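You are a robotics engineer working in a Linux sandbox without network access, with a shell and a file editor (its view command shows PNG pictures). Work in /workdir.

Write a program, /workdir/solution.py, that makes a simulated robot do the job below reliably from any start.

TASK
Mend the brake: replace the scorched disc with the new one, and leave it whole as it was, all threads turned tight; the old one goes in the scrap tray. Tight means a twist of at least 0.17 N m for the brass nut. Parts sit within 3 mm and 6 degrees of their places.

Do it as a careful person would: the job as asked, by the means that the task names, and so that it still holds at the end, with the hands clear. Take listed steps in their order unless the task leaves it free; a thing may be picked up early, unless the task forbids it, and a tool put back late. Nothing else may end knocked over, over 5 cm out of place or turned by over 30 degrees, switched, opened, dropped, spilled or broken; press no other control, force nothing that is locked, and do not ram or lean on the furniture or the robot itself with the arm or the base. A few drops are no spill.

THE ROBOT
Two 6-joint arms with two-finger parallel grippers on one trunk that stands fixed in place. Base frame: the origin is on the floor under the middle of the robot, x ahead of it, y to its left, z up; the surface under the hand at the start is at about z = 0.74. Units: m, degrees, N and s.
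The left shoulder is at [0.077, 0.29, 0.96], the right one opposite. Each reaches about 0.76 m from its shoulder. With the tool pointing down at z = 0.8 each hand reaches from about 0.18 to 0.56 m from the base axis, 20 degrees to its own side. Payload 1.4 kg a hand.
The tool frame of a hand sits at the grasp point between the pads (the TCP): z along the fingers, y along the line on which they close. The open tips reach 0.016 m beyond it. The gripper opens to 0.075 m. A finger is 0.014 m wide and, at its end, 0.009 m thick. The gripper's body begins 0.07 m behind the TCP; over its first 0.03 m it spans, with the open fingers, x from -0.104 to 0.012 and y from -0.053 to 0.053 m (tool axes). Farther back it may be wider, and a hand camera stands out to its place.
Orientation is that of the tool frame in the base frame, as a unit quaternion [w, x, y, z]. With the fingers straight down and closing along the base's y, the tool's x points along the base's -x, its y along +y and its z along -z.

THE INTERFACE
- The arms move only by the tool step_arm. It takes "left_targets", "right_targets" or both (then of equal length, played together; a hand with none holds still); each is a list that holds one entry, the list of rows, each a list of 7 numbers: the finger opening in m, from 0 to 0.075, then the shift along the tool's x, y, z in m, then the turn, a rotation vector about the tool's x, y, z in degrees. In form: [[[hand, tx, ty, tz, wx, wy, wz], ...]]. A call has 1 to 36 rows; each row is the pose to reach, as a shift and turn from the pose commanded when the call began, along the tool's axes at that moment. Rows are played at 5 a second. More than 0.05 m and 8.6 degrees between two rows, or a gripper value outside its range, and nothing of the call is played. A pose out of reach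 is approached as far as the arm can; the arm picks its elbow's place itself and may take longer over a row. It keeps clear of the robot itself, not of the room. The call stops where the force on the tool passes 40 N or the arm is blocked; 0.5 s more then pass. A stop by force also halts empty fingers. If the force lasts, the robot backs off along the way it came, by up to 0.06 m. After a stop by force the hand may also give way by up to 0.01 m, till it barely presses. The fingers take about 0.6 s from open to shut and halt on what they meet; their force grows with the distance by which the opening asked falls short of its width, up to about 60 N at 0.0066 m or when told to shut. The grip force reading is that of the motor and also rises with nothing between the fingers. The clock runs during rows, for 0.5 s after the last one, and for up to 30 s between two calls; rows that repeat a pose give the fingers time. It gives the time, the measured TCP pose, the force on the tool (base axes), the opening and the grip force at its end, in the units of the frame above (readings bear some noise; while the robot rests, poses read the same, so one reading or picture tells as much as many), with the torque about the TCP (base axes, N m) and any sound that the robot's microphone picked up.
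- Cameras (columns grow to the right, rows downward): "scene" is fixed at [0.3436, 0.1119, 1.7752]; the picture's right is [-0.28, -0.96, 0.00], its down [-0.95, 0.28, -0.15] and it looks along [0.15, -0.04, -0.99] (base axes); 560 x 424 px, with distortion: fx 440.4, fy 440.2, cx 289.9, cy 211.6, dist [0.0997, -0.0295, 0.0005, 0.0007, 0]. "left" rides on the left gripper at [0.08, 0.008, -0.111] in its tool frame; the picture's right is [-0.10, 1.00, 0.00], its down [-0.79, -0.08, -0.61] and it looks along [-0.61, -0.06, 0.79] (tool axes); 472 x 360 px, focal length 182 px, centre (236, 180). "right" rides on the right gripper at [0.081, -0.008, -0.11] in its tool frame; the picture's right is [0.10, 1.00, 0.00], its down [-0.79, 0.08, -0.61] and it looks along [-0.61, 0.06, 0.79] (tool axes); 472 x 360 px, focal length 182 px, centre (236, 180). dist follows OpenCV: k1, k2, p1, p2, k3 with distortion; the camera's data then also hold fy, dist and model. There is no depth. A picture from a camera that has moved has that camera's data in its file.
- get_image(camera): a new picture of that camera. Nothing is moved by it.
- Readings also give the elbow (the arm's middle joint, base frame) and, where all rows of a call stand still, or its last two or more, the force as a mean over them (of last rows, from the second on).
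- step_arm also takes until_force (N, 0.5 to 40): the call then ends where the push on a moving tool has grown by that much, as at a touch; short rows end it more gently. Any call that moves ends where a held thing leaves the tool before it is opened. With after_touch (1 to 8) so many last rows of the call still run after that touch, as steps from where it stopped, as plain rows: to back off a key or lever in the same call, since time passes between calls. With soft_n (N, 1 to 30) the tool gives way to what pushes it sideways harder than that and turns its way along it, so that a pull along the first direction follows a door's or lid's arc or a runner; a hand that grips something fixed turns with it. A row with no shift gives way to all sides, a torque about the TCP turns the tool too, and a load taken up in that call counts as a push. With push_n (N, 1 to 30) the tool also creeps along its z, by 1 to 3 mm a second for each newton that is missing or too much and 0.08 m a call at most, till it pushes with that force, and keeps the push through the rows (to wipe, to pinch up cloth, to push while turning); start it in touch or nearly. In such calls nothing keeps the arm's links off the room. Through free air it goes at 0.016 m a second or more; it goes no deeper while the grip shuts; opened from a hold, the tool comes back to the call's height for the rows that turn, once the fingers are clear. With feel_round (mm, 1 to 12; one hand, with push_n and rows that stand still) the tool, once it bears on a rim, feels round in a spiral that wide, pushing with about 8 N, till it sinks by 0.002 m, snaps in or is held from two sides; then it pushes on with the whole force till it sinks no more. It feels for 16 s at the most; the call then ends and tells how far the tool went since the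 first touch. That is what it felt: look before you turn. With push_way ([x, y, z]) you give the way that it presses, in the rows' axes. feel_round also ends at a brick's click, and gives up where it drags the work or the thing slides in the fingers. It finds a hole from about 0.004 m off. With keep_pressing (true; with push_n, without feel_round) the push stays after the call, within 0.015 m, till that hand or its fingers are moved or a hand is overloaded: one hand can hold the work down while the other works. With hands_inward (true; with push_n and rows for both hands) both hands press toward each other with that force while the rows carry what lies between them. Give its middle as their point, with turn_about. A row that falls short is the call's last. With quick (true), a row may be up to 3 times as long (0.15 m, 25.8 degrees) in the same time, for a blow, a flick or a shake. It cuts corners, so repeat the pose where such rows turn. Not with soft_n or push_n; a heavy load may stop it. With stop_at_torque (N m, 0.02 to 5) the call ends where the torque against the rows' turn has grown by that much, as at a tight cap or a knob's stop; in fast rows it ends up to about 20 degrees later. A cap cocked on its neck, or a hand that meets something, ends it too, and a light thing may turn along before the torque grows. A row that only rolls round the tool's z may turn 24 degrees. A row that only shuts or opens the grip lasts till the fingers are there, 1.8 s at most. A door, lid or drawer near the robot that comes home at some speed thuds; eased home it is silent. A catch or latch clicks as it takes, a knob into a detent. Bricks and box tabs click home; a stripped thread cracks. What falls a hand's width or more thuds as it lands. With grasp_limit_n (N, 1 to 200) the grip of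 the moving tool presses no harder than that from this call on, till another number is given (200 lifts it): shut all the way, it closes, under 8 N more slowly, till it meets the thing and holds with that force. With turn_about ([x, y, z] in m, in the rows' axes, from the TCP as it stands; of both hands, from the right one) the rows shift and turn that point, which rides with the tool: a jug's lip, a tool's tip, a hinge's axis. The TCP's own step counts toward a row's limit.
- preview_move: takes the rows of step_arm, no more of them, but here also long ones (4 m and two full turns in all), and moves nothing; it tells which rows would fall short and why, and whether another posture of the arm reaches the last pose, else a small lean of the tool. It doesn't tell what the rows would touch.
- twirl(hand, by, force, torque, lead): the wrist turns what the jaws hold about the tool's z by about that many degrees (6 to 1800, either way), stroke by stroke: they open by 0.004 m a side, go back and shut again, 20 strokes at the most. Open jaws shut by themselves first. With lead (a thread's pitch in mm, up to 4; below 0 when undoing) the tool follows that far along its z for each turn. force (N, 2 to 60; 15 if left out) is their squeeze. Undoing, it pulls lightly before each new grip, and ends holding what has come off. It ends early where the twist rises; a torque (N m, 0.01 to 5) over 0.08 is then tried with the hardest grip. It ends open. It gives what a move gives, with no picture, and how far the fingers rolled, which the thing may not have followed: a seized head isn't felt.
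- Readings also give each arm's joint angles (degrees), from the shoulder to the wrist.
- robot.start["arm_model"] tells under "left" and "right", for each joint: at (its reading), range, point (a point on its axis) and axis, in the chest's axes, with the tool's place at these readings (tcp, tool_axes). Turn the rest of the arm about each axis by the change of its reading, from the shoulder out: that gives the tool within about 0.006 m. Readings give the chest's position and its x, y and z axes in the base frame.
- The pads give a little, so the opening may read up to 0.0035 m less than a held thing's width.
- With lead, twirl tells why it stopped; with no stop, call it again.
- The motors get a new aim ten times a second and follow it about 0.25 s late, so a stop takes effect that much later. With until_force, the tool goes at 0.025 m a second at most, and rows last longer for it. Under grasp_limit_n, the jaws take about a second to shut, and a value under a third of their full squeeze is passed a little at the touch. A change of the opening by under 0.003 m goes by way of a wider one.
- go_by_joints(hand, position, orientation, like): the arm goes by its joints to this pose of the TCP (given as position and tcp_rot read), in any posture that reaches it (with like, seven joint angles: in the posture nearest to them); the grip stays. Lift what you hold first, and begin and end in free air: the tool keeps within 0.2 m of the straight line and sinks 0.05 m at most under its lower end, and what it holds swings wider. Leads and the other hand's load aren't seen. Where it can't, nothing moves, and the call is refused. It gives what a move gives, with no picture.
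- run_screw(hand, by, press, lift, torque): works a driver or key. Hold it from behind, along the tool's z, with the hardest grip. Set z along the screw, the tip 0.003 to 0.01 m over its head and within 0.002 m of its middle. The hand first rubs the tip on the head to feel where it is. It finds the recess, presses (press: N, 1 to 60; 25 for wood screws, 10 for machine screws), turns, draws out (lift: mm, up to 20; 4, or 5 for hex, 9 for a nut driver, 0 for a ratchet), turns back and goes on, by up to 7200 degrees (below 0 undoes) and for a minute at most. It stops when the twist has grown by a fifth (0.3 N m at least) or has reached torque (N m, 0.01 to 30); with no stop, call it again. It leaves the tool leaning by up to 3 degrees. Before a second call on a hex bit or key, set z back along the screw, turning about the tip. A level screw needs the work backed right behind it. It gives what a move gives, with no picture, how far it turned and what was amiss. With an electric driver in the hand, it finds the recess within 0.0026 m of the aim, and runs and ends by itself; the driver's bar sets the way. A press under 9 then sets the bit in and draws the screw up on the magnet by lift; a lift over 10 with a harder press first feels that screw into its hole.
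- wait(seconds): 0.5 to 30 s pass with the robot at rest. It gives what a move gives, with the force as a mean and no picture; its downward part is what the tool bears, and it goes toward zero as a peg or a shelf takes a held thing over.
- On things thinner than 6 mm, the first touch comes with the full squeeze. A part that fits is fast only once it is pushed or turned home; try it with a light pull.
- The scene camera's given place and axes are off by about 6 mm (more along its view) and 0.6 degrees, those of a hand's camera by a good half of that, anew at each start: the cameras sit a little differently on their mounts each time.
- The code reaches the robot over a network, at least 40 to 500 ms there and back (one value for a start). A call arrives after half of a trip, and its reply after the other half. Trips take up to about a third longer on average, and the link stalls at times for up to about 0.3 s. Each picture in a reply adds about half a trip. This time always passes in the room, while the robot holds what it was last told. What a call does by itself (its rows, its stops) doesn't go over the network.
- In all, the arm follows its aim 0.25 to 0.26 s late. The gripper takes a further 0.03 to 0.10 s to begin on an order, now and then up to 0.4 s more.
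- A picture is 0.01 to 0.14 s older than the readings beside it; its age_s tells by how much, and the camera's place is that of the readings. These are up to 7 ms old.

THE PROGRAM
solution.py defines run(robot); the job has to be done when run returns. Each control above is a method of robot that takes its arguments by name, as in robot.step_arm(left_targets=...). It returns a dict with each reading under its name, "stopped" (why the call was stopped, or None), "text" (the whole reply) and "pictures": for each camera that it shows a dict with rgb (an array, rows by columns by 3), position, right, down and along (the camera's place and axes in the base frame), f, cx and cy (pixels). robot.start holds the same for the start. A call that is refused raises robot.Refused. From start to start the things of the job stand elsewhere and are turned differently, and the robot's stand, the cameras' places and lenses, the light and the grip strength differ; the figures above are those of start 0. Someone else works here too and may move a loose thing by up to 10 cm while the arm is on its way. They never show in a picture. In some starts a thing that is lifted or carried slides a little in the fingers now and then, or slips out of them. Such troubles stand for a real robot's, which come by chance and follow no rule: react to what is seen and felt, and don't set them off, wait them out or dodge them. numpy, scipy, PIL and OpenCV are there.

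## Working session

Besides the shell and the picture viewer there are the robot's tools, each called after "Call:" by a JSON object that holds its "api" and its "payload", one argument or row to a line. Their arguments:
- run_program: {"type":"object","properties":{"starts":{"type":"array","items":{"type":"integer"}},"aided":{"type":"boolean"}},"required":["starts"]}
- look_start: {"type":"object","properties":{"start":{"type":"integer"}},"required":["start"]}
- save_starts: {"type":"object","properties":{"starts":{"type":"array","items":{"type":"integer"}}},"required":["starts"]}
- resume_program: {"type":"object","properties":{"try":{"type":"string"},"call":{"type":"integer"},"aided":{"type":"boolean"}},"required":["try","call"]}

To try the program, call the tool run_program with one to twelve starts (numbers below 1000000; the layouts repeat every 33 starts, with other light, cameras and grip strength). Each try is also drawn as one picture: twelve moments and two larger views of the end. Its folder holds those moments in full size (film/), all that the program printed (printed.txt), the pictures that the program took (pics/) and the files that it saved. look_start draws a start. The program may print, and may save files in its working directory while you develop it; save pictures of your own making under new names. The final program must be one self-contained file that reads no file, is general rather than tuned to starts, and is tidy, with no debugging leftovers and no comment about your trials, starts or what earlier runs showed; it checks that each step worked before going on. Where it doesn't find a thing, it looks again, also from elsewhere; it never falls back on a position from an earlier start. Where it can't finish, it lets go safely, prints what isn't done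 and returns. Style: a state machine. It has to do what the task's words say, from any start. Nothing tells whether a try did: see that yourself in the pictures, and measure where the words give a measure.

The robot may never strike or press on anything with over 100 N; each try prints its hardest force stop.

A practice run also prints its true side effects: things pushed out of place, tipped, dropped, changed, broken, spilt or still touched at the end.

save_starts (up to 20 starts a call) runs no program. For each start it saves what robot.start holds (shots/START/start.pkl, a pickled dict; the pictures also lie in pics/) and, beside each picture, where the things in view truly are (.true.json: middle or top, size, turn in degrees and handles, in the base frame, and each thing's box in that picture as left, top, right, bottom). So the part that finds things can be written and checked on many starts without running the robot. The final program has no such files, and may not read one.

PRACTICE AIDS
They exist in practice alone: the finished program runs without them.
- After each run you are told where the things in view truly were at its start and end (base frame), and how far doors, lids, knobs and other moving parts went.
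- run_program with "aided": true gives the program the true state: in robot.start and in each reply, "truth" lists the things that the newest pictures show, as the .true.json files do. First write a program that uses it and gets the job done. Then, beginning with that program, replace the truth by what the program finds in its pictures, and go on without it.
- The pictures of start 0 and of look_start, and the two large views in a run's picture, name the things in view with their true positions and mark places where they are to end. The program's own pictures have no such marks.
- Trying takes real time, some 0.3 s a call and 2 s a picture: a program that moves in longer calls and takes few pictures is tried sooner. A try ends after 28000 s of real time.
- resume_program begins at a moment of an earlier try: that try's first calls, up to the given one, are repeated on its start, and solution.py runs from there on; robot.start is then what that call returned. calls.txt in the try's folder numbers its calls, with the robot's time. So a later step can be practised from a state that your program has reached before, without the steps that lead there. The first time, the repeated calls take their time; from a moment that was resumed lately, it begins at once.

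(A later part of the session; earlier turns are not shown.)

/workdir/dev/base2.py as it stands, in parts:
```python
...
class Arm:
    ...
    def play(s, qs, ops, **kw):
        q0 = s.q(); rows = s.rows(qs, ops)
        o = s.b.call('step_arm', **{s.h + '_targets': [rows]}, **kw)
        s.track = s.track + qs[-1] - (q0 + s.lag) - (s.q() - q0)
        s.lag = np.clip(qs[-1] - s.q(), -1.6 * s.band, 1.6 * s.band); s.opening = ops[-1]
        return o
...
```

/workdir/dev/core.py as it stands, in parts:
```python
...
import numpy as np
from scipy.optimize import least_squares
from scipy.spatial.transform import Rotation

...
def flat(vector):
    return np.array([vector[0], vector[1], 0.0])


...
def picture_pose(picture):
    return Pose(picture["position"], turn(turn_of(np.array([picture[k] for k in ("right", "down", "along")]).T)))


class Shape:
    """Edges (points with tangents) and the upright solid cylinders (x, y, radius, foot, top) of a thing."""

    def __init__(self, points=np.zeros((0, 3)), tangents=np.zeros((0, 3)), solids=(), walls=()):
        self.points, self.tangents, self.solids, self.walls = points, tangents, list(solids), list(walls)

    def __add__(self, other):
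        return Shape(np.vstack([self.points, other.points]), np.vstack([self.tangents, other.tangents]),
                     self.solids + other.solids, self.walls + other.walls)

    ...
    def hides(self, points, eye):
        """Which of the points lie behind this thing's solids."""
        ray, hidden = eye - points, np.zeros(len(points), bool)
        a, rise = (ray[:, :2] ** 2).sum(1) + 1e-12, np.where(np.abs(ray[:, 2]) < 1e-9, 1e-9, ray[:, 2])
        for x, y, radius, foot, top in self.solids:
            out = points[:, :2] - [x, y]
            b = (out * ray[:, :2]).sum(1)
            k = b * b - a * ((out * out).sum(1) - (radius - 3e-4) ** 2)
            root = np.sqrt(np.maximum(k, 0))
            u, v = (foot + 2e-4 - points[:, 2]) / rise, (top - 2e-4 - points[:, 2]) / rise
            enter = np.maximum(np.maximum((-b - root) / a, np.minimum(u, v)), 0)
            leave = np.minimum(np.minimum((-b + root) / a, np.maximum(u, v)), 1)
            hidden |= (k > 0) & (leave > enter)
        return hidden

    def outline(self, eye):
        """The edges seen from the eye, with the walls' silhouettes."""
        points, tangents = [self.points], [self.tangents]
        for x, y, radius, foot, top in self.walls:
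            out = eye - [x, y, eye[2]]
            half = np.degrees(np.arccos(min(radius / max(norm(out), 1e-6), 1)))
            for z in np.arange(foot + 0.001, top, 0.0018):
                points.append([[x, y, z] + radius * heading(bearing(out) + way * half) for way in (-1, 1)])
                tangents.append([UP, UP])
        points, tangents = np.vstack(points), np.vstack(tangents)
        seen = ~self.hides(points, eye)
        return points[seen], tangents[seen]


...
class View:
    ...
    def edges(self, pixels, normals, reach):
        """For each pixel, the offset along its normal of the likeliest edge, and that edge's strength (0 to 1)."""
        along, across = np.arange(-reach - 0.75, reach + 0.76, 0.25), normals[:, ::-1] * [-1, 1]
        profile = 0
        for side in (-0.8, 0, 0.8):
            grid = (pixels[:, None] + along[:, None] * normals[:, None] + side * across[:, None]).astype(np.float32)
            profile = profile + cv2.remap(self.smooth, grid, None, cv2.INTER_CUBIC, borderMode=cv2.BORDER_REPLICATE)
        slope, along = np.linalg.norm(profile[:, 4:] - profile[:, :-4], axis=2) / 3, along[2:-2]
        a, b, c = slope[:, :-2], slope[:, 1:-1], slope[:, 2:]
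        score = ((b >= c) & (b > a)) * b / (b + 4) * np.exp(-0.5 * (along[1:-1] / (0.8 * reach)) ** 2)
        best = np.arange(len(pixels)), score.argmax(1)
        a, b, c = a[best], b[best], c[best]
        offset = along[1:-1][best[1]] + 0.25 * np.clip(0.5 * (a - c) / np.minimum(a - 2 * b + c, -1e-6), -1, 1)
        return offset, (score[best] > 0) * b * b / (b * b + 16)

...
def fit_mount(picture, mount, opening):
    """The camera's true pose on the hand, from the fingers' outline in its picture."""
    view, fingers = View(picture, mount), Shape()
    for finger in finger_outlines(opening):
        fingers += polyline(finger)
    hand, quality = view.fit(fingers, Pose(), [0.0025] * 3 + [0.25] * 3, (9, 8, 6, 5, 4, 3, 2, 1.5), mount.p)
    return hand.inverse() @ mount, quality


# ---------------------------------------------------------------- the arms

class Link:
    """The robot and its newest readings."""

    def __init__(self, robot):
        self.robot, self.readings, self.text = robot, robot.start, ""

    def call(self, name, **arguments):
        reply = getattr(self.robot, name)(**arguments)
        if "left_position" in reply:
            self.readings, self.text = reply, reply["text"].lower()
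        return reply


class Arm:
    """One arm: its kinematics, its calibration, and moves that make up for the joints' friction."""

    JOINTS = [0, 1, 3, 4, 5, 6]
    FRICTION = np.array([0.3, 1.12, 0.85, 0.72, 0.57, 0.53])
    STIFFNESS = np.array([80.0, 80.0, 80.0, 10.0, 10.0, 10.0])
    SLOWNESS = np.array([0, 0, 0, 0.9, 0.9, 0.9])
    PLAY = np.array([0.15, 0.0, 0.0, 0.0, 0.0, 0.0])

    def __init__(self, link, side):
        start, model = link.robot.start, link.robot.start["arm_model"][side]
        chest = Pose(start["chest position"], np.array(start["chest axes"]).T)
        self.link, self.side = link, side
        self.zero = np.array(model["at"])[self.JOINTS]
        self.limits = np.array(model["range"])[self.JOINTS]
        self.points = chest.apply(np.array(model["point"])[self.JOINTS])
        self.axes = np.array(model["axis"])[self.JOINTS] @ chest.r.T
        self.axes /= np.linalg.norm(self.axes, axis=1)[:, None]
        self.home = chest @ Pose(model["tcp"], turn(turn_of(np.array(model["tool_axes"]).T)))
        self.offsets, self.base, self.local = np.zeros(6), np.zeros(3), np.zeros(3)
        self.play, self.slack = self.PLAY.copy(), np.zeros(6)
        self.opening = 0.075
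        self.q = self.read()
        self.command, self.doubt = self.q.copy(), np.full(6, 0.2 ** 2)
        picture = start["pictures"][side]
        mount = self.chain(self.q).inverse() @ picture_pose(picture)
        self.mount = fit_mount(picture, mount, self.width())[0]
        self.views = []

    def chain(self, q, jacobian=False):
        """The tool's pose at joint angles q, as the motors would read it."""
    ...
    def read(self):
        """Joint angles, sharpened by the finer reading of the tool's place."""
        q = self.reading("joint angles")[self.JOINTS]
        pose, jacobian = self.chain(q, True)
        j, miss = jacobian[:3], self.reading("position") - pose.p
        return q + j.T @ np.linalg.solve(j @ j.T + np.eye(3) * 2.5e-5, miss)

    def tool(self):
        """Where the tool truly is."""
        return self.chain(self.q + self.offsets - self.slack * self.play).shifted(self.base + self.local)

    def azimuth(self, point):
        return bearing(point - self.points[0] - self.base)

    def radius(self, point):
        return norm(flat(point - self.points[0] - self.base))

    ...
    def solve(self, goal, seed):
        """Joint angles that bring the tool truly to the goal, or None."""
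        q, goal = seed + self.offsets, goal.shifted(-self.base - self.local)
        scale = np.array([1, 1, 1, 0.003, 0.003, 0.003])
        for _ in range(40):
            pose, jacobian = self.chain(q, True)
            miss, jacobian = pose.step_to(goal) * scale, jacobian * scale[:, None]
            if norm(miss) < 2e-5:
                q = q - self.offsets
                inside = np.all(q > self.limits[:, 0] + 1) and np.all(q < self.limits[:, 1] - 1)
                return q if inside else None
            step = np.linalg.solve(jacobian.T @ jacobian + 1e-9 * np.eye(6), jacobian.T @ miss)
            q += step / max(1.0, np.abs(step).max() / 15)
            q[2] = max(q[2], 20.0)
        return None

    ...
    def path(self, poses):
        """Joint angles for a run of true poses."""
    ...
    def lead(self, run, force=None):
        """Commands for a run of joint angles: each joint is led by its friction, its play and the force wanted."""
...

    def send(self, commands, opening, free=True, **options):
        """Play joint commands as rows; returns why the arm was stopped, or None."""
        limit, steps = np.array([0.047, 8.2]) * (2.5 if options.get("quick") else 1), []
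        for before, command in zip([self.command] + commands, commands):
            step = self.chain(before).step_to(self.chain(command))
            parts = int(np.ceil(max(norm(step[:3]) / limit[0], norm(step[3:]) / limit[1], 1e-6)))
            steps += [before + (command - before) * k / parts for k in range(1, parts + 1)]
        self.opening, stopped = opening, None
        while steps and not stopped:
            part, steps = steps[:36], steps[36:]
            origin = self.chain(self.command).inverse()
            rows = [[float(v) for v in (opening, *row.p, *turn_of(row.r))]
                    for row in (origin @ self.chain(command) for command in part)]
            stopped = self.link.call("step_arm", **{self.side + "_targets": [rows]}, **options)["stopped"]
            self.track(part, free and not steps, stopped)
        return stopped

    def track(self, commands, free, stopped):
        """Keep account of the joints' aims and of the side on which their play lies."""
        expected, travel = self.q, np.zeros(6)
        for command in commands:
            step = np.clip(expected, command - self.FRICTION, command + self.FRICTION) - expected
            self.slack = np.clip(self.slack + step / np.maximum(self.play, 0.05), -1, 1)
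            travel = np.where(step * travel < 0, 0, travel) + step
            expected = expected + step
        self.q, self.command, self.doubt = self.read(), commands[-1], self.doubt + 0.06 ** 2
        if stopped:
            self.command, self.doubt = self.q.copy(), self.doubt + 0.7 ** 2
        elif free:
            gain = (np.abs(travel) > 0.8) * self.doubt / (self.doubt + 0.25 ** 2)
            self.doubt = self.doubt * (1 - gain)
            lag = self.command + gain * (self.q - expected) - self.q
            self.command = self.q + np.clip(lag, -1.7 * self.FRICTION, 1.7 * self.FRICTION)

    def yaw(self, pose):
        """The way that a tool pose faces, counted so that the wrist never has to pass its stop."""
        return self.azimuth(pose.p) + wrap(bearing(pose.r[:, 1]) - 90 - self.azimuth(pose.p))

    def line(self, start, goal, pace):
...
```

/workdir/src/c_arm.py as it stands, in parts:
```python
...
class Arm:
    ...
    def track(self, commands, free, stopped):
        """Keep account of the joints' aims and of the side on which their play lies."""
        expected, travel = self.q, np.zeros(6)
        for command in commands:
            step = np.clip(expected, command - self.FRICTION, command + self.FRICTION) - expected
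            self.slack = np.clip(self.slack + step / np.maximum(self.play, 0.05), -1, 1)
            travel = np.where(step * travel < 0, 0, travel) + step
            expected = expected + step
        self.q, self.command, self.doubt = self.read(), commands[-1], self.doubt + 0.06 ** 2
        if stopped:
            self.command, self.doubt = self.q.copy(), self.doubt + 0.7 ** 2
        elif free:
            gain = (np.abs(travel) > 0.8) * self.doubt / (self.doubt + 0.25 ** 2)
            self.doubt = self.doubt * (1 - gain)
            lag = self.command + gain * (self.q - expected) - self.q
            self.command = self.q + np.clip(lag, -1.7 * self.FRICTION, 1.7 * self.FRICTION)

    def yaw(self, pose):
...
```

```bash
cd /workdir; mkdir -p old; cp -r src old/src_v2; cp dev/core.py old/core_v2.py
cat > src/a_head.py <<'E'
"""Mend the joint brake: swap the scorched disc for the new one and close the brake again.

The hand cameras are the measuring tools. Things are spotted by their colour and measured by fitting
their outlines; the same outlines calibrate the arms. A state machine picks each step from where the
parts are, so a step that goes wrong is cleared up and then taken again.
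"""
import cv2
import numpy as np
from scipy.spatial.transform import Rotation

UP = np.array([0.0, 0.0, 1.0])
TABLE = 0.74


class Trouble(Exception):
    """A step that could not be brought to its end."""


def turn(vector):
    """Rotation matrix of a rotation vector in degrees."""
    return Rotation.from_rotvec(np.asarray(vector, float), degrees=True).as_matrix()


def turn_of(matrix):
    """Rotation vector, in degrees, of a rotation matrix."""
    return Rotation.from_matrix(matrix).as_rotvec(degrees=True)


def heading(degrees):
    return np.array([np.cos(np.radians(degrees)), np.sin(np.radians(degrees)), 0.0])


def bearing(vector):
    return float(np.degrees(np.arctan2(vector[1], vector[0])))


def wrap(degrees, period=360.0):
    return (degrees + period / 2) % period - period / 2


def norm(vector):
    return float(np.linalg.norm(vector))


def apart(a, b):
    """The distance between two points, seen from above."""
    return norm(a[:2] - b[:2])


def at_height(point, z):
    return np.array([point[0], point[1], z])


class Pose:
    """A place p and axes r (as columns)."""

    def __init__(self, p=(0, 0, 0), r=np.eye(3)):
        self.p, self.r = np.array(p, float), np.array(r, float)

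    def __matmul__(self, other):
        return Pose(self.p + self.r @ other.p, self.r @ other.r)

    def inverse(self):
        return Pose(-self.r.T @ self.p, self.r.T)

    def apply(self, points):
        return np.asarray(points) @ self.r.T + self.p

    def shifted(self, shift):
        return Pose(self.p + shift, self.r)

    def nudged(self, step, pivot=None):
        """Turned by step[3:] (degrees) about the pivot, then shifted by step[:3]."""
        pivot, r = self.p if pivot is None else pivot, turn(step[3:])
        return Pose(pivot + r @ (self.p - pivot) + step[:3], r @ self.r)

    def step_to(self, other):
        return np.r_[other.p - self.p, turn_of(other.r @ self.r.T)]

    def yaw(self):
        return bearing(self.r[:, 1]) - 90

    def tilt(self):
        return float(np.degrees(np.arccos(np.clip(self.r[2, 2], -1, 1))))


def standing(point, yaw=0.0, tilt=0.0):
    """The pose of a thing at the point; its top leans back against its yaw by the tilt."""
    return Pose(point, turn(UP * yaw) @ turn([0, -tilt, 0]))
E
cat > src/b_vision.py <<'E'


# ---------------------------------------------------------------- seeing

FINGER = np.array([[7, 15.9, -35], [7, 11.7, -25], [7, 7.4, -15], [7, 5.7, -8], [7, 4.3, 0], [7, 2.9, 8],
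                   [7, 1.5, 14.3], [7, 0, 14.3], [-5, 0, 14.3], [-12, 0, 7], [-20, 0, -3.2],
                   [-35, 0, -27.3], [-50, 0, -48.2]]) / 1000
CELL = 0.002
GRID = np.stack(np.broadcast_arrays(np.arange(0.18, 0.82, CELL)[:, None], np.arange(-0.46, 0.56, CELL), 0.0), -1)


def picture_pose(picture):
    return Pose(picture["position"], turn(turn_of(np.array([picture[k] for k in ("right", "down", "along")]).T)))


class Shape:
    """Edges (points with tangents) and the upright solid cylinders (x, y, radius, foot, top) of a thing."""

    def __init__(self, points=np.zeros((0, 3)), tangents=np.zeros((0, 3)), solids=(), walls=()):
        self.points, self.tangents, self.solids, self.walls = points, tangents, list(solids), list(walls)

    def __add__(self, other):
        return Shape(np.vstack([self.points, other.points]), np.vstack([self.tangents, other.tangents]),
                     self.solids + other.solids, self.walls + other.walls)

    def shifted(self, shift):
        step = np.array([shift[0], shift[1], 0, shift[2], shift[2]])
        return Shape(self.points + shift, self.tangents, [s + step for s in self.solids],
                     [w + step for w in self.walls])

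    def hides(self, points, eye):
        """Which of the points lie behind this thing's solids."""
        ray, hidden = eye - points, np.zeros(len(points), bool)
        a, rise = (ray[:, :2] ** 2).sum(1) + 1e-12, np.where(np.abs(ray[:, 2]) < 1e-9, 1e-9, ray[:, 2])
        for x, y, radius, foot, top in self.solids:
            out = points[:, :2] - [x, y]
            b = (out * ray[:, :2]).sum(1)
            k = b * b - a * ((out * out).sum(1) - (radius - 3e-4) ** 2)
            root = np.sqrt(np.maximum(k, 0))
            u, v = (foot + 2e-4 - points[:, 2]) / rise, (top - 2e-4 - points[:, 2]) / rise
            enter = np.maximum(np.maximum((-b - root) / a, np.minimum(u, v)), 0)
            leave = np.minimum(np.minimum((-b + root) / a, np.maximum(u, v)), 1)
            hidden |= (k > 0) & (leave > enter)
        return hidden

    def outline(self, eye):
        """The edges seen from the eye, with the walls' silhouettes."""
        points, tangents = [self.points], [self.tangents]
        for x, y, radius, foot, top in self.walls:
            out, heights = eye - [x, y, eye[2]], np.arange(foot + 0.001, top, 0.0018)[:, None] * UP
            half = np.degrees(np.arccos(min(radius / max(norm(out), 1e-6), 1)))
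            for way in (-1, 1):
                points.append([x, y, 0] + radius * heading(bearing(out) + way * half) + heights)
                tangents.append(UP + 0 * heights)
        points, tangents = np.vstack(points), np.vstack(tangents)
        seen = ~self.hides(points, eye)
        return points[seen], tangents[seen]


def ring(radius, z, gap=0.002):
    angles = np.linspace(0, 2 * np.pi, max(12, int(2 * np.pi * radius / gap)), endpoint=False)
    c, s = np.cos(angles), np.sin(angles)
    return Shape(np.c_[radius * c, radius * s, 0 * c + z], np.c_[-s, c, 0 * c])


def solid(radius, foot, top, wall=False):
    cylinder = np.array([0, 0, radius, foot, top])
    return Shape(solids=[cylinder], walls=[cylinder] if wall else [])


def polyline(corners, gap=0.002):
    shape = Shape()
    for a, b in zip(corners[:-1], corners[1:]):
        count = max(2, int(norm(b - a) / gap))
        shape += Shape(a + (np.arange(count)[:, None] + 0.5) / count * (b - a),
                       np.tile((b - a) / norm(b - a), (count, 1)))
    return shape


def finger_outlines(opening):
    finger = FINGER + [0, opening / 2, 0]
    return finger, finger * [1, -1, 1]


def share_within(plan, known, inner, outer):
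    """For each cell of a plan, the share of the known cells in a ring round it that are set."""
    steps = np.arange(-int(outer / CELL), int(outer / CELL) + 1) * CELL
    distance = np.hypot(steps[:, None], steps)
    kernel = np.float32((distance >= inner) & (distance <= outer))
    total, count = (cv2.filter2D(layer, -1, kernel / kernel.sum()) for layer in (plan * known, known))
    return total / np.maximum(count, 0.45)


class View:
    """A hand camera's picture, with the camera's pose."""

    def __init__(self, picture, pose):
        self.pose, self.focal = pose, picture["f"]
        self.centre = np.array([picture["cx"], picture["cy"]]) - 0.5
        self.lab = cv2.cvtColor(picture["rgb"].astype(np.float32) / 255, cv2.COLOR_RGB2Lab)
        self.smooth = cv2.GaussianBlur(self.lab * np.float32([1, 1.5, 1.5]), (0, 0), 0.6)
        self.covered = np.zeros(self.lab.shape[:2], np.uint8)

    def project(self, points, camera=None):
        camera = self.pose if camera is None else camera
        local = (points - camera.p) @ camera.r
        return local[..., :2] / np.maximum(local[..., 2:], 1e-3) * self.focal + self.centre

    def cover(self, pixels, margin):
        """Leave out the polygon with these corners."""
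        corners = [np.round(pixels).astype(np.int32)]
        cv2.fillPoly(self.covered, corners, 1)
        cv2.polylines(self.covered, corners, True, 1, 2 * margin)

    def cover_gripper(self, mount, opening):
        """Leave out the pixels that the hand's own fingers and body fill."""
        for finger in finger_outlines(opening):
            root = finger[0] + np.array([0, np.sign(finger[0, 1]) * 0.012, -0.02])
            self.cover(self.project(np.vstack([root, finger, [0.007, finger[-1, 1], -0.07]]), mount), 2)
        self.covered[int(self.project(np.array([0.007, 0, -0.056]), mount)[1]) - 2:] = 1

    def cover_thing(self, shape, pose):
        self.cover(cv2.convexHull(np.float32(self.project(pose.apply(shape.points))))[:, 0], 2)

    def paints(self):
        """Masks of the colours on the bench, judged against the blue table and the grey gripper."""
        lab = cv2.GaussianBlur(self.lab, (0, 0), 1.0)
        light, tint = lab[..., 0], lab[..., 1:] / (lab[..., :1] + 16)
        lit = tint[(light > 30) & (self.covered == 0)]
        table = np.median(lit[lit[:, 1] <= np.percentile(lit[:, 1], 25)], 0)
        contrast = np.clip(norm(table - np.median(tint[-85:-15, 195:275], (0, 1))), 0.055, 0.11)
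        red, yellow = np.moveaxis((tint - table) / contrast, -1, 0)
        paints = {"table": (np.hypot(red, yellow) < 0.55) & (light > 20),
                  "yellow": (yellow > 2.6) & (red > -0.15 * yellow) & (red < 0.5 * yellow) & (light > 22),
                  "green": (yellow > 1.8) & (red < -0.2 * yellow),
                  "red": (red > 2.8) & (red > 0.7 * yellow),
                  "brown": (yellow > 1.0) & (red > 0.4 * yellow) & (light < 45)}
        paints["grey"] = ~(paints["table"] | paints["yellow"] | paints["green"])
        return paints

    def from_above(self, z, *masks):
        """The masks laid out on the grid at the height z, and last the cells that this view shows."""
        pixels = np.float32(self.project(GRID + UP * z))
        near = np.linalg.norm(GRID + UP * z - self.pose.p, axis=2) < 3.2 * (self.pose.p[2] - z)
        return [cv2.remap(np.float32(mask), pixels, None, cv2.INTER_LINEAR) * near
                for mask in (*masks, self.covered == 0)]

    def spots(self, paint, radius, height):
        """Places, best first, where a patch of that paint and size stands with bare table round it."""
        paints, blur = self.paints(), 0.006 + 0.6 * height
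        patch, table, known = self.from_above(TABLE + height / 2, paints[paint], paints["table"])
        score = (share_within(patch, known, 0, radius)
                 * share_within(table, known, radius + blur, radius + blur + 0.014))
        places = []
        while score.max() > 0.3 and len(places) < 6:
            distance = np.linalg.norm(GRID - GRID.reshape(-1, 3)[score.argmax()], axis=2)
            peak = (distance < radius + blur) & (score > 0.9 * score.max())
            places.append(at_height(GRID[peak].mean(0), TABLE))
            score[distance < 1.5 * radius + blur] = 0
        return places

    def shows(self, pixels):
        height, width = self.covered.shape
        u, v = np.round(pixels[..., 0]).astype(int), np.round(pixels[..., 1]).astype(int)
        inside = (u > 2) & (u < width - 3) & (v > 2) & (v < height - 3)
        return inside & (self.covered[v.clip(0, height - 1), u.clip(0, width - 1)] == 0)

    def edges(self, pixels, normals, reach):
        """For each pixel, the offset along its normal of the likeliest edge, and that edge's strength (0 to 1)."""
        along, across = np.arange(-reach - 0.75, reach + 0.76, 0.25), normals[:, ::-1] * [-1, 1]
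        profile = 0
        for side in (-0.8, 0, 0.8):
            grid = (pixels[:, None] + along[:, None] * normals[:, None] + side * across[:, None]).astype(np.float32)
            profile = profile + cv2.remap(self.smooth, grid, None, cv2.INTER_CUBIC, borderMode=cv2.BORDER_REPLICATE)
        slope, along = np.linalg.norm(profile[:, 4:] - profile[:, :-4], axis=2) / 3, along[2:-2]
        a, b, c = slope[:, :-2], slope[:, 1:-1], slope[:, 2:]
        score = ((b >= c) & (b > a)) * b / (b + 4) * np.exp(-0.5 * (along[1:-1] / (0.8 * reach)) ** 2)
        best = np.arange(len(pixels)), score.argmax(1)
        a, b, c = a[best], b[best], c[best]
        offset = along[1:-1][best[1]] + 0.25 * np.clip(0.5 * (a - c) / np.minimum(a - 2 * b + c, -1e-6), -1, 1)
        return offset, (score[best] > 0) * b * b / (b * b + 16)

    def visible(self, shape, camera):
        """A shape's edge points in sight, with their pixels and normals."""
        points, tangents = shape.outline(camera.p)
        pixels = self.project(points, camera)
        keep = self.shows(pixels)
        points, pixels = points[keep], pixels[keep]
        way = self.project(points + 1e-4 * tangents[keep], camera) - pixels
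        return points, pixels, way[:, ::-1] * [1, -1] / (np.linalg.norm(way, axis=1)[:, None] + 1e-12)

    def fit(self, shape, guess, spread, pivot, reaches=(6, 5, 4, 3, 2, 1.5, 1.5)):
        """Fit a shape's pose to the edges; spread is the guess's doubt (mm, then degrees about the pivot).

        Returns the share of its outline that lies on edges, and the pose.
        """
        spread, x, pose = np.array(spread) * [0.001, 0.001, 0.001, 1, 1, 1], np.zeros(6), guess
        tiny = np.r_[1e-5, 1e-5, 1e-5, 0.01, 0.01, 0.01]
        for reach in reaches:
            points, pixels, normals = self.visible(shape, pose.inverse() @ self.pose)
            if len(points) < max(12, 0.15 * len(shape.points)):
                return 0.0, pose
            offset, strength = self.edges(pixels, normals, reach)
            moved = [self.project(guess.nudged(x + step, pivot).apply(points)) for step in np.diag(tiny)]
            slopes = np.stack([((m - pixels) * normals).sum(1) for m in moved], 1) * (spread / tiny)
            step = np.zeros(6)
            for scale in (0.6, 0.35, 0.2, 0.2, 0.2):
                miss = offset - slopes @ step
                weight = strength / (1 + (miss / (scale * reach)) ** 2) / max(0.8, 0.5 * reach) ** 2
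                step = np.linalg.solve(slopes.T @ (slopes * weight[:, None]) + np.eye(6),
                                       slopes.T @ (weight * offset) - x / spread)
            x = x + step * spread
            pose = guess.nudged(x, pivot)
        return float(np.mean(strength * np.exp(-0.5 * ((offset - slopes @ step) / 0.5) ** 2))), pose

    def best_fit(self, shape, guesses, spread, lift):
        """The best of the fits from these guesses, each pivoting that far above its foot."""
        return max((self.fit(shape, guess, spread, guess.p + UP * lift) for guess in guesses),
                   key=lambda fit: fit[0], default=(0.0, None))


def fit_mount(picture, mount, opening):
    """The camera's true pose on the hand, from the fingers' outline in its picture."""
    fingers = sum((polyline(finger) for finger in finger_outlines(opening)), Shape())
    hand = View(picture, mount).fit(fingers, Pose(), [2.5] * 3 + [0.25] * 3, mount.p, (9, 8, 6, 5, 4, 3, 2, 1.5))[1]
    return hand.inverse() @ mount
E
python3 - <<'E'
import re
s=open('/workdir/old/src_v2/c_arm.py').read()
s=s.replace('''# ---------------------------------------------------------------- the arms

class Link''','''# ---------------------------------------------------------------- the arms

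FINGERTIP = np.array([0.0, 0.0, 0.016])


def pinch(point, yaw, pitch):
    """The tool pose with the fingers on both sides of the point and their lowest corners level with it.

    They close level and across the yaw, and point down, leaning toward the yaw by the pitch.
    """
    axes = standing(point, yaw, pitch).r @ np.diag([-1.0, 1.0, -1.0])
    return Pose(point + UP * 0.007 * abs(np.sin(np.radians(pitch))) - axes @ FINGERTIP, axes)


class Link''')
s=s.replace('''    PLAY = np.array([0.15, 0.0, 0.0, 0.0, 0.0, 0.0])
''','''    PLAY = np.array([0.14, 0.0, 0.0, 0.0, 0.0, 0.0])
''')
s=s.replace('''        self.offsets, self.base, self.local = np.zeros(6), np.zeros(3), np.zeros(3)
        self.play, self.slack = self.PLAY.copy(), np.zeros(6)
        self.opening = 0.075
''','''        self.offsets, self.sag, self.calibrated = np.zeros(6), 0.0, False
        self.play, self.slack = self.PLAY.copy(), np.zeros(6)
        self.opening, self.load = 0.075, None
''')
s=s.replace('''        self.mount = fit_mount(picture, mount, self.width())[0]
        self.views = []
''','''        self.mount = fit_mount(picture, mount, self.width())
''')
s=s.replace('.shifted(self.base + self.local)','.shifted(-UP * self.sag)').replace('goal.shifted(-self.base - self.local)','goal.shifted(UP * self.sag)')
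s=s.replace('bearing(point - self.points[0] - self.base)','bearing(point - self.points[0])').replace('norm(flat(point - self.points[0] - self.base))','apart(point, self.points[0])')
a=s.index('    def send(');b=s.index('    def yaw(')
s=s[:a]+'''    def send(self, commands, opening, free=True, **options):
        """Play joint commands as rows; returns why the arm was stopped, or None."""
        limit, steps = np.array([0.047, 8.2]) * (2.5 if options.get("quick") else 1), []
        for before, command in zip([self.command] + commands, commands):
            step = self.chain(before).step_to(self.chain(command))
            parts = int(np.ceil(max(norm(step[:3]) / limit[0], norm(step[3:]) / limit[1], 1e-6)))
            steps += [before + (command - before) * k / parts for k in range(1, parts + 1)]
        self.opening, stopped = opening, None
        while steps and not stopped:
            part, steps = steps[:36], steps[36:]
            origin = self.chain(self.command).inverse()
            rows = [[float(v) for v in (opening, *row.p, *turn_of(row.r))]
                    for row in (origin @ self.chain(command) for command in part)]
            stopped = self.link.call("step_arm", **{self.side + "_targets": [rows]}, **options)["stopped"]
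            if not stopped and "out of reach" in self.link.text:
                stopped = "out of reach"
            self.track(part, free and not steps, stopped)
        return stopped

    def track(self, commands, free, stopped):
        """Keep account of the joints' aims and of the side on which their play lies."""
        expected, travel = self.q, np.zeros(6)
        for command in commands:
            step = np.clip(expected, command - self.FRICTION, command + self.FRICTION) - expected
            self.slack = np.clip(self.slack + step / np.maximum(self.play, 0.05), -1, 1)
            travel = np.where(step * travel < 0, 0, travel) + step
            expected = expected + step
        self.q, self.command, self.doubt = self.read(), commands[-1], self.doubt + 0.06 ** 2
        if stopped:
            self.command, self.doubt = self.q.copy(), self.doubt + 0.7 ** 2
        elif free and np.all(np.abs(self.q - expected) < 0.5 * self.FRICTION + 0.35 + 3 * np.sqrt(self.doubt)):
            gain = (np.abs(travel) > 0.8) * self.doubt / (self.doubt + 0.25 ** 2)
            self.doubt = self.doubt * (1 - gain)
            self.command = self.command + gain * (self.q - expected)
        elif free:
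            self.doubt = self.doubt + 0.3 ** 2

'''+s[b:]
a=s.index('    def yaw(')
s=s[:a]+'''    def facing(self, pose):
        """The yaw of a tool pose, counted so that the wrist never has to pass its stop."""
        return self.azimuth(pose.p) + wrap(pose.yaw() - self.azimuth(pose.p))

    def line(self, start, goal, pace):
        """Poses on the straight way to the goal."""
        swing = UP * (self.facing(goal) - self.facing(start))
        lean = turn_of(turn(-swing) @ goal.r @ start.r.T)
        count = int(np.ceil(max(norm(goal.p - start.p) / pace, np.hypot(norm(swing), norm(lean)) / 7.0, 1e-6)))
        return [Pose(start.p + share * (goal.p - start.p), turn(share * swing) @ turn(share * lean) @ start.r)
                for share in np.arange(1, count + 1) / count]

    def follow(self, poses, opening=None, settle=3, force=None, **options):
        """Go along the poses, one to a row; a new opening is made first. Returns whether a twist stopped it."""
        commands = self.lead(self.path(poses), force)
        first = [] if opening in (None, self.opening) else [self.command]
        options.setdefault("free", force is None)
        stopped = self.send(first + commands + commands[-1:] * settle, opening if first else self.opening, **options)
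        if stopped and not ("stop_at_torque" in options and "torque" in stopped):
            raise Trouble(f"the {self.side} arm was stopped: {stopped}")
        return bool(stopped)

    def move(self, *goals, pace=0.025, **options):
        """Go through the goals on straight lines."""
        poses = [self.tool()]
        for goal in goals:
            poses += self.line(poses[-1], goal, pace)
        return self.follow(poses[1:], **options)

    def trim(self, goal, tolerance, tries=3):
        """Correct small errors in free air, where heights count half; returns the error that is left."""
        for left in range(tries, -1, -1):
            error = norm((self.tool().p - goal.p) * [1, 1, 0.5])
            if error < tolerance or not left:
                return error
            self.move(goal, settle=2)

    def grip(self, opening, force=None):
        """Open or shut the fingers where they are; returns their width."""
        self.send([self.command], opening, free=False, **({} if force is None else {"grasp_limit_n": force}))
        return self.width()

    def calibrate(self, sightings, thing):
        """Fit the joints' offsets to sightings (joints, slack, tool pose in its frame) of one standing thing.

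        Returns that thing's pose and the sightings' mean miss in standard deviations.
        """
        spread = np.r_[0.3, 1.5, 1.5, 5, 4, 5, 0.03, 0.06, 1, 1, 100]
        noise = np.r_[0.0008, 0.0008, 0.0008, 0.25, 0.25, 0.25]
        prior = np.r_[np.zeros(7), self.PLAY[0], thing.p[:2], thing.yaw()]

        def misses(x):
            thing = standing([x[8], x[9], TABLE + x[6]], x[10])
            return np.concatenate([self.chain(q + x[:6] - slack * np.r_[x[7], self.PLAY[1:]]).step_to(thing @ tool)
                                   / noise for q, slack, tool in sightings])

        x = least_squares(lambda x: np.r_[misses(x), (x - prior) / spread], prior, x_scale=spread,
                          loss="soft_l1", f_scale=2).x
        self.offsets, self.sag, self.play[0] = x[:6], x[6], np.clip(x[7], 0.05, 0.3)
        return standing([x[8], x[9], TABLE], x[10]), float(np.abs(misses(x)).mean())
'''
open('/workdir/src/c_arm.py','w').write(s)
h=open('/workdir/src/a_head.py').read().replace('from scipy.spatial','from scipy.optimize import least_squares\nfrom scipy.spatial')
open('/workdir/src/a_head.py','w').write(h)
E
grep -h ">>" runs/00[3-9]*/dev.txt runs/010*/dev.txt 2>/dev/null | cut -d'>' -f3 | sed 's/[0-9.-]\+/#/g' | sort | uniq -c | sort -rn | head -20; python3 - <<'E'
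import pickle,glob,collections
c=collections.Counter()
for f in glob.glob('/workdir/runs/*/log.pkl'):
    try: L=pickle.load(open(f,'rb'))
    except Exception as e: continue
    for l in L:
        o=l[2] if isinstance(l,tuple) and len(l)>2 else None
        if isinstance(o,dict) and o.get('stopped'): c[str(o['stopped'])[:200]]+=1
for k,v in c.items(): print(v,k)
E
```

```text
     90  step_arm stops so far: #, the hardest at # N
     17  step_arm stops so far: #, the hardest at # N | stopped in row # (left hand): the arm was blocked (hand on something outside); the commanded pose is now the measured one
      8  step_arm stops so far: #, the hardest at # N | stopped in row # (left hand): the force on the tool passed its limit at # N (the readings are from after the stop); the commanded pose is now the measured one
      4  step_arm stopped in row # (left hand): the held thing left the tool; the commanded pose is now the measured one
      2  step_arm stopped in row # (left hand): the force on the tool changed by as much as was asked; the commanded pose now lies on the row's line, as far along as the tool got
      2  step_arm heard: thud | stops so far: #, the hardest at # N
      1  twirl fingers rolled: # | strokes: # | stopped: the grip shut on nothing
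      1  step_arm stopped in row # (left hand): the torque grew by the amount asked; the commanded pose is now the measured one
      1  step_arm left hand out of reach, approached as far as the arm can: row # (row #: the arm can't take that pose from this posture; short by # m and # degrees)
1 stopped in row 3 (left hand): the force on the tool passed its limit at 43 N (the readings are from after the stop); the commanded pose is now the measured one
1 stopped in row 3 (left hand): the force on the tool passed its limit at 41 N (the readings are from after the stop); the commanded pose is now the measured one
2 stopped in row 3 (left hand): the force on the tool passed its limit at 42 N (the readings are from after the stop); the commanded pose is now the measured one
1 stopped in row 6 (left hand): the force on the tool passed its limit at 42 N (the readings are from after the stop); the commanded pose is now the measured one
1 stopped in row 4 (left hand): the force on the tool passed its limit at 43 N (the readings are from after the stop); the commanded pose is now the measured one
1 stopped in row 19 (left hand): the force on the tool passed its limit at 40 N (the readings are from after the stop); the commanded pose is now the measured one
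1 stopped in row 6 (left hand): the arm was blocked (hand on something outside); the commanded pose is now the measured one
9 stopped in row 8 (left hand): the arm was blocked (hand on something outside); the commanded pose is now the measured one
4 stopped in row 19 (left hand): the arm was blocked (hand on something outside); the commanded pose is now the measured one
3 stopped in row 7 (left hand): the arm was blocked (hand on something outside); the commanded pose is now the measured one
1 stopped in row 4 (left hand): the force on the tool passed its limit at 41 N (the readings are from after the stop); the commanded pose is now the measured one
1 stopped in row 5 (left hand): the torque grew by the amount asked; the commanded pose is now the measured one
1 stopped in row 10 (left hand): the force on the tool changed by as much as was asked; the commanded pose now lies on the row's line, as far along as the tool got
1 the grip shut on nothing
1 stopped in row 9 (left hand): the force on the tool changed by as much as was asked; the commanded pose now lies on the row's line, as far along as the tool got
1 stopped in row 1 (left hand): the held thing left the tool; the commanded pose is now the measured one
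1 stopped in row 6 (left hand): the held thing left the tool; the commanded pose is now the measured one
1 stopped in row 11 (left hand): the held thing left the tool; the commanded pose is now the measured one
1 stopped in row 12 (left hand): the held thing left the tool; the commanded pose is now the measured one
```

```bash
cd /workdir; python3 - <<'E'
s=open('src/c_arm.py').read()
s=s.replace('''            self.command = self.command + gain * (self.q - expected)
''','''            lag = self.command + gain * (self.q - expected) - self.q
            self.command = self.q + np.clip(lag, -1.7 * self.FRICTION, 1.7 * self.FRICTION)
''')
open('src/c_arm.py','w').write(s)
E
cat > src/d_parts.py <<'E'


# ---------------------------------------------------------------- the things (heights from each one's underside)

STUDS = [0.039 * heading(120 * k) for k in range(3)]
BOSS_TOP, THREAD_LENGTH, THREAD_PITCH, TRAY_FLOOR, LYING_TILT = 0.057, 0.006, 0.001, 0.004, 71.0


def hexagon(flats, z):
    return polyline([flats / np.sqrt(3) * heading(30 + 60 * k) + UP * z for k in range(7)], 0.0015)


def rounded_square(half, corner, z):
    points = [(half - corner) * np.sqrt(2) * heading(45 + 90 * k) + corner * heading(90 * k + angle) + UP * z
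              for k in range(4) for angle in (0, 45, 90)]
    return polyline(points + points[:1], 0.003)


def at_studs(shape):
    return sum((shape.shifted(stud) for stud in STUDS), Shape())


BODY = (solid(0.048, 0, 0.024, True) + solid(0.047, 0.024, 0.03) + ring(0.048, 0, 0.004) + ring(0.047, 0.03, 0.003)
        + at_studs(solid(0.005, 0.03, 0.039, True) + solid(0.003, 0.039, 0.053, True) + ring(0.005, 0.03)
                   + ring(0.003, 0.053)))
PLATE = (solid(0.047, 0, 0.006) + solid(0.02, 0.006, 0.018) + ring(0.047, 0.006, 0.003) + ring(0.047, 0, 0.004)
         + ring(0.02, 0.018, 0.003) + at_studs(ring(0.0029, 0.006)))
NUT = (solid(0.012, 0.014, 0.026, True) + solid(0.007, 0, 0.014, True) + ring(0.012, 0.026) + ring(0.0033, 0.026)
       + ring(0.007, 0))
COLLAR = solid(0.013, 0, 0.01, True) + ring(0.013, 0.01) + ring(0.013, 0)
DISC = solid(0.028, 0, 0.009) + ring(0.028, 0.009) + ring(0.028, 0) + hexagon(0.0166, 0.009)
TRAY = solid(0.055, 0, 0.027) + rounded_square(0.055, 0.01, 0.028) + rounded_square(0.055, 0.01, 0)


@dataclass(eq=False)
class Thing:
    """Something on the bench. Symmetry is the turn after which it looks the same, or 0 if it is round."""

    name: str
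    shape: Shape
    paint: str
    radius: float
    height: float
    symmetry: int
    pose: Pose = None
    lying: bool = False

    def resting(self, point=None, turned=0.0):
        """Its pose set straight: a guess for the next fit."""
        point = self.pose.p if point is None else point
        return standing(point, turned + (self.pose.yaw() if self.pose else 0), LYING_TILT * self.lying)

    def turns(self):
        return range(-self.symmetry // 2, self.symmetry // 2, 15) if self.symmetry else [0]


@dataclass(eq=False)
class Part(Thing):
    """A part of the brake, gripped across its width with the fingertips at the height grip_at.

    Its seat is in the brake's frame; it meets its guide at the height entry over that, and sits at rise.
    While it is in a hand, gripped is its pose there as it was taken, and held its pose there as last seen.
    """

    width: float = 0.0
    grip_at: float = 0.0
    squeeze: float = 0.0
    seat: np.ndarray = None
    entry: float = 0.0
    fitted: bool = True
    rise: float = 0.0
    astray: bool = False
    gripped: Pose = None
    held: Pose = None

    @property
    def opening(self):
        return min(self.width + 0.02, 0.071)

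    def tool_for(self, point, yaw):
        """The tool pose that has this part, as it is held, standing at the point with that yaw."""
        return standing(point, yaw) @ self.held.inverse()
E
cat > src/e_bench.py <<'E'


class Bench:
    """What is known of the things on the bench, and the looking that keeps it true."""

    GOOD, FAIR = 0.45, 0.33

    def __init__(self):
        def disc(name, paint, fitted):
            return Part(name, DISC, paint, 0.028, 0.009, 60, width=0.056, grip_at=0.0017, squeeze=40,
                        seat=UP * 0.03, entry=0.009, fitted=fitted)

        self.brake = Thing("brake", BODY, "grey", 0.048, 0.071, 120)
        self.tray = Thing("scrap tray", TRAY, "yellow", 0.06, 0.028, 90)
        self.old_disc, self.new_disc = disc("scorched disc", "brown", True), disc("new disc", "green", False)
        self.collar = Part("collar", COLLAR, "red", 0.013, 0.01, 0, width=0.026, grip_at=0.0025, squeeze=50,
                           seat=UP * 0.039, entry=0.01)
        self.plate = Part("end plate", PLATE, "grey", 0.047, 0.018, 120, width=0.04, grip_at=0.008, squeeze=55,
                          seat=UP * 0.039, entry=0.014)
        self.nuts = [Part("nut", NUT, "yellow", 0.012, 0.026, 0, width=0.024, grip_at=0.0135, squeeze=35,
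                          seat=stud + UP * 0.045, entry=0.008) for stud in STUDS[::-1]]
        self.parts = [self.old_disc, self.new_disc, self.collar, self.plate, *self.nuts]
        self.bare = np.zeros(GRID.shape[:2], bool)

    def shape(self, thing):
        if thing is not self.brake:
            return thing.shape
        return sum((part.shape.shifted(part.seat + UP * part.rise) for part in self.parts if part.fitted), BODY)

    def top(self, thing):
        return max(solid[4] for solid in self.shape(thing).solids)

    def seat(self, part, rise=0.0):
        return self.brake.pose.apply(part.seat + UP * rise)

    def others(self, thing):
        """The other things known to stand on the table."""
        loose = [part for part in self.parts if not (part.fitted or part.held or part.astray)]
        return [other for other in (self.brake, self.tray, *loose) if other.pose and other is not thing]

    def spots(self, view, thing):
        """Places in the view where the thing may stand, apart from those that other things take."""
        return [spot for spot in view.spots(thing.paint, 0.85 * thing.radius, 0.8 * self.top(thing))
                if all(apart(spot, other.pose.p) > 0.8 * other.radius + 0.4 * thing.radius
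                       for other in self.others(thing))]

    def see(self, view, thing, doubt=4.0):
        """Measure a thing near its last place, or else wherever the view shows it; False if it doesn't."""
        shape, spread = self.shape(thing), [doubt, doubt, 1.2, 0.5, 0.5, 0.75 * doubt if thing.symmetry else 0.01]
        last, top = thing.pose.p, self.top(thing)
        if abs(last[2] - TABLE) < 0.004:
            last = at_height(last, (last[2] + TABLE) / 2)
        turns = [0] if thing is self.brake else thing.turns()
        quality, pose = view.best_fit(shape, [thing.resting(last, turned) for turned in turns], spread, top)
        if quality < self.GOOD:
            places = [last] + [at_height(spot, last[2]) for spot in self.spots(view, thing)
                               if apart(spot, last) < 0.15][:2]
            guesses = [thing.resting(place, turned) for place in places for turned in thing.turns()]
            rough = view.best_fit(shape, guesses, [10, 10, 1.2, 0.5, 0.5, 8 if thing.symmetry else 0.01], top)[1]
            second = view.best_fit(shape, [standing(at_height(rough.p, last[2]), rough.yaw(),
                                                    LYING_TILT * thing.lying)], spread, top)
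            if second[0] > quality + 0.04:
                quality, pose = second
        if quality > self.FAIR:
            thing.pose = pose
        return quality > self.FAIR

    def sits(self, view, part, rises):
        """How well the view shows a part over its seat at one of these heights, that height, and its tilt."""
        slack = (0.4, 0.01) if part in self.nuts else (1.0, 2.5)
        guesses = [self.brake.pose @ Pose(part.seat + UP * rise) for rise in rises]
        quality, pose = view.best_fit(part.shape, guesses, [slack[0], slack[0], 2, slack[1], slack[1], 0.01], 0)
        pose = self.brake.pose.inverse() @ pose
        return quality, pose.p[2] - part.seat[2], pose.tilt()

    def note_bare_table(self, view):
        table, known = view.from_above(TABLE, view.paints()["table"])
        self.bare = np.where(known > 0.99, table > 0.5, self.bare)

    def room(self, part):
        """For each cell, how much room there is to spare for setting the part down there."""
        bare = cv2.medianBlur(np.uint8(self.bare), 5)
        room = cv2.distanceTransform(np.pad(bare, 1), cv2.DIST_L2, 5)[1:-1, 1:-1] * CELL - 0.012
        for other in self.others(part):
            clearance = other.radius + (0.048 if other is self.brake else 0.028)
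            room = np.minimum(room, np.linalg.norm(GRID - at_height(other.pose.p, 0), axis=2) - clearance)
        return room - part.radius

    def free_spot(self, part, near, arms):
        """The bare place nearest to the given one that these arms reach with ease."""
        cost = np.linalg.norm(GRID - at_height(near, 0), axis=2) + 10.0 * (self.room(part) < 0.004)
        for arm in arms:
            radius = np.linalg.norm(GRID - at_height(arm.points[0], 0), axis=2)
            cost += 10.0 * ((radius < 0.29) | (radius > 0.51))
        if cost.min() > 0.3:
            raise Trouble(f"there is no free place for the {part.name}")
        return at_height(GRID.reshape(-1, 3)[cost.argmin()], TABLE)

    def hand_is_clear(self, arm, tool, part):
        """Whether the open hand, with its camera, touches nothing when it is about to take the part."""
        corners = np.array(list(itertools.product((-1, 1), repeat=3)))
        bulk = tool.apply(np.vstack([arm.mount.p + [0.005, 0, -0.008] + 0.014 * corners,
                                     [[x, y, -0.07] for x in (-0.104, -0.046, 0.012) for y in (-0.053, 0, 0.053)]]))
        points = np.vstack([bulk, tool.apply(np.vstack(finger_outlines(part.opening)))])
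        for other in self.others(part):
            inside = np.linalg.norm(points[:, :2] - other.pose.p[:2], axis=1) < 1.1 * other.radius + 0.004
            if abs(part.pose.p[2] - TABLE) < 0.015 and np.any(points[inside, 2] < TABLE + self.top(other) + 0.005):
                return False
        return bulk[:, 2].min() > TABLE + 0.006
E
sed -i 's/^import cv2$/import itertools\nfrom dataclasses import dataclass\n\nimport cv2/' src/a_head.py; head -20 src/a_head.py
```

```text
"""Mend the joint brake: swap the scorched disc for the new one and close the brake again.

The hand cameras are the measuring tools. Things are spotted by their colour and measured by fitting
their outlines; the same outlines calibrate the arms. A state machine picks each step from where the
parts are, so a step that goes wrong is cleared up and then taken again.
"""
import itertools
from dataclasses import dataclass

import cv2
import numpy as np
from scipy.optimize import least_squares
from scipy.spatial.transform import Rotation

UP = np.array([0.0, 0.0, 1.0])
TABLE = 0.74


class Trouble(Exception):
    """A step that could not be brought to its end."""
```

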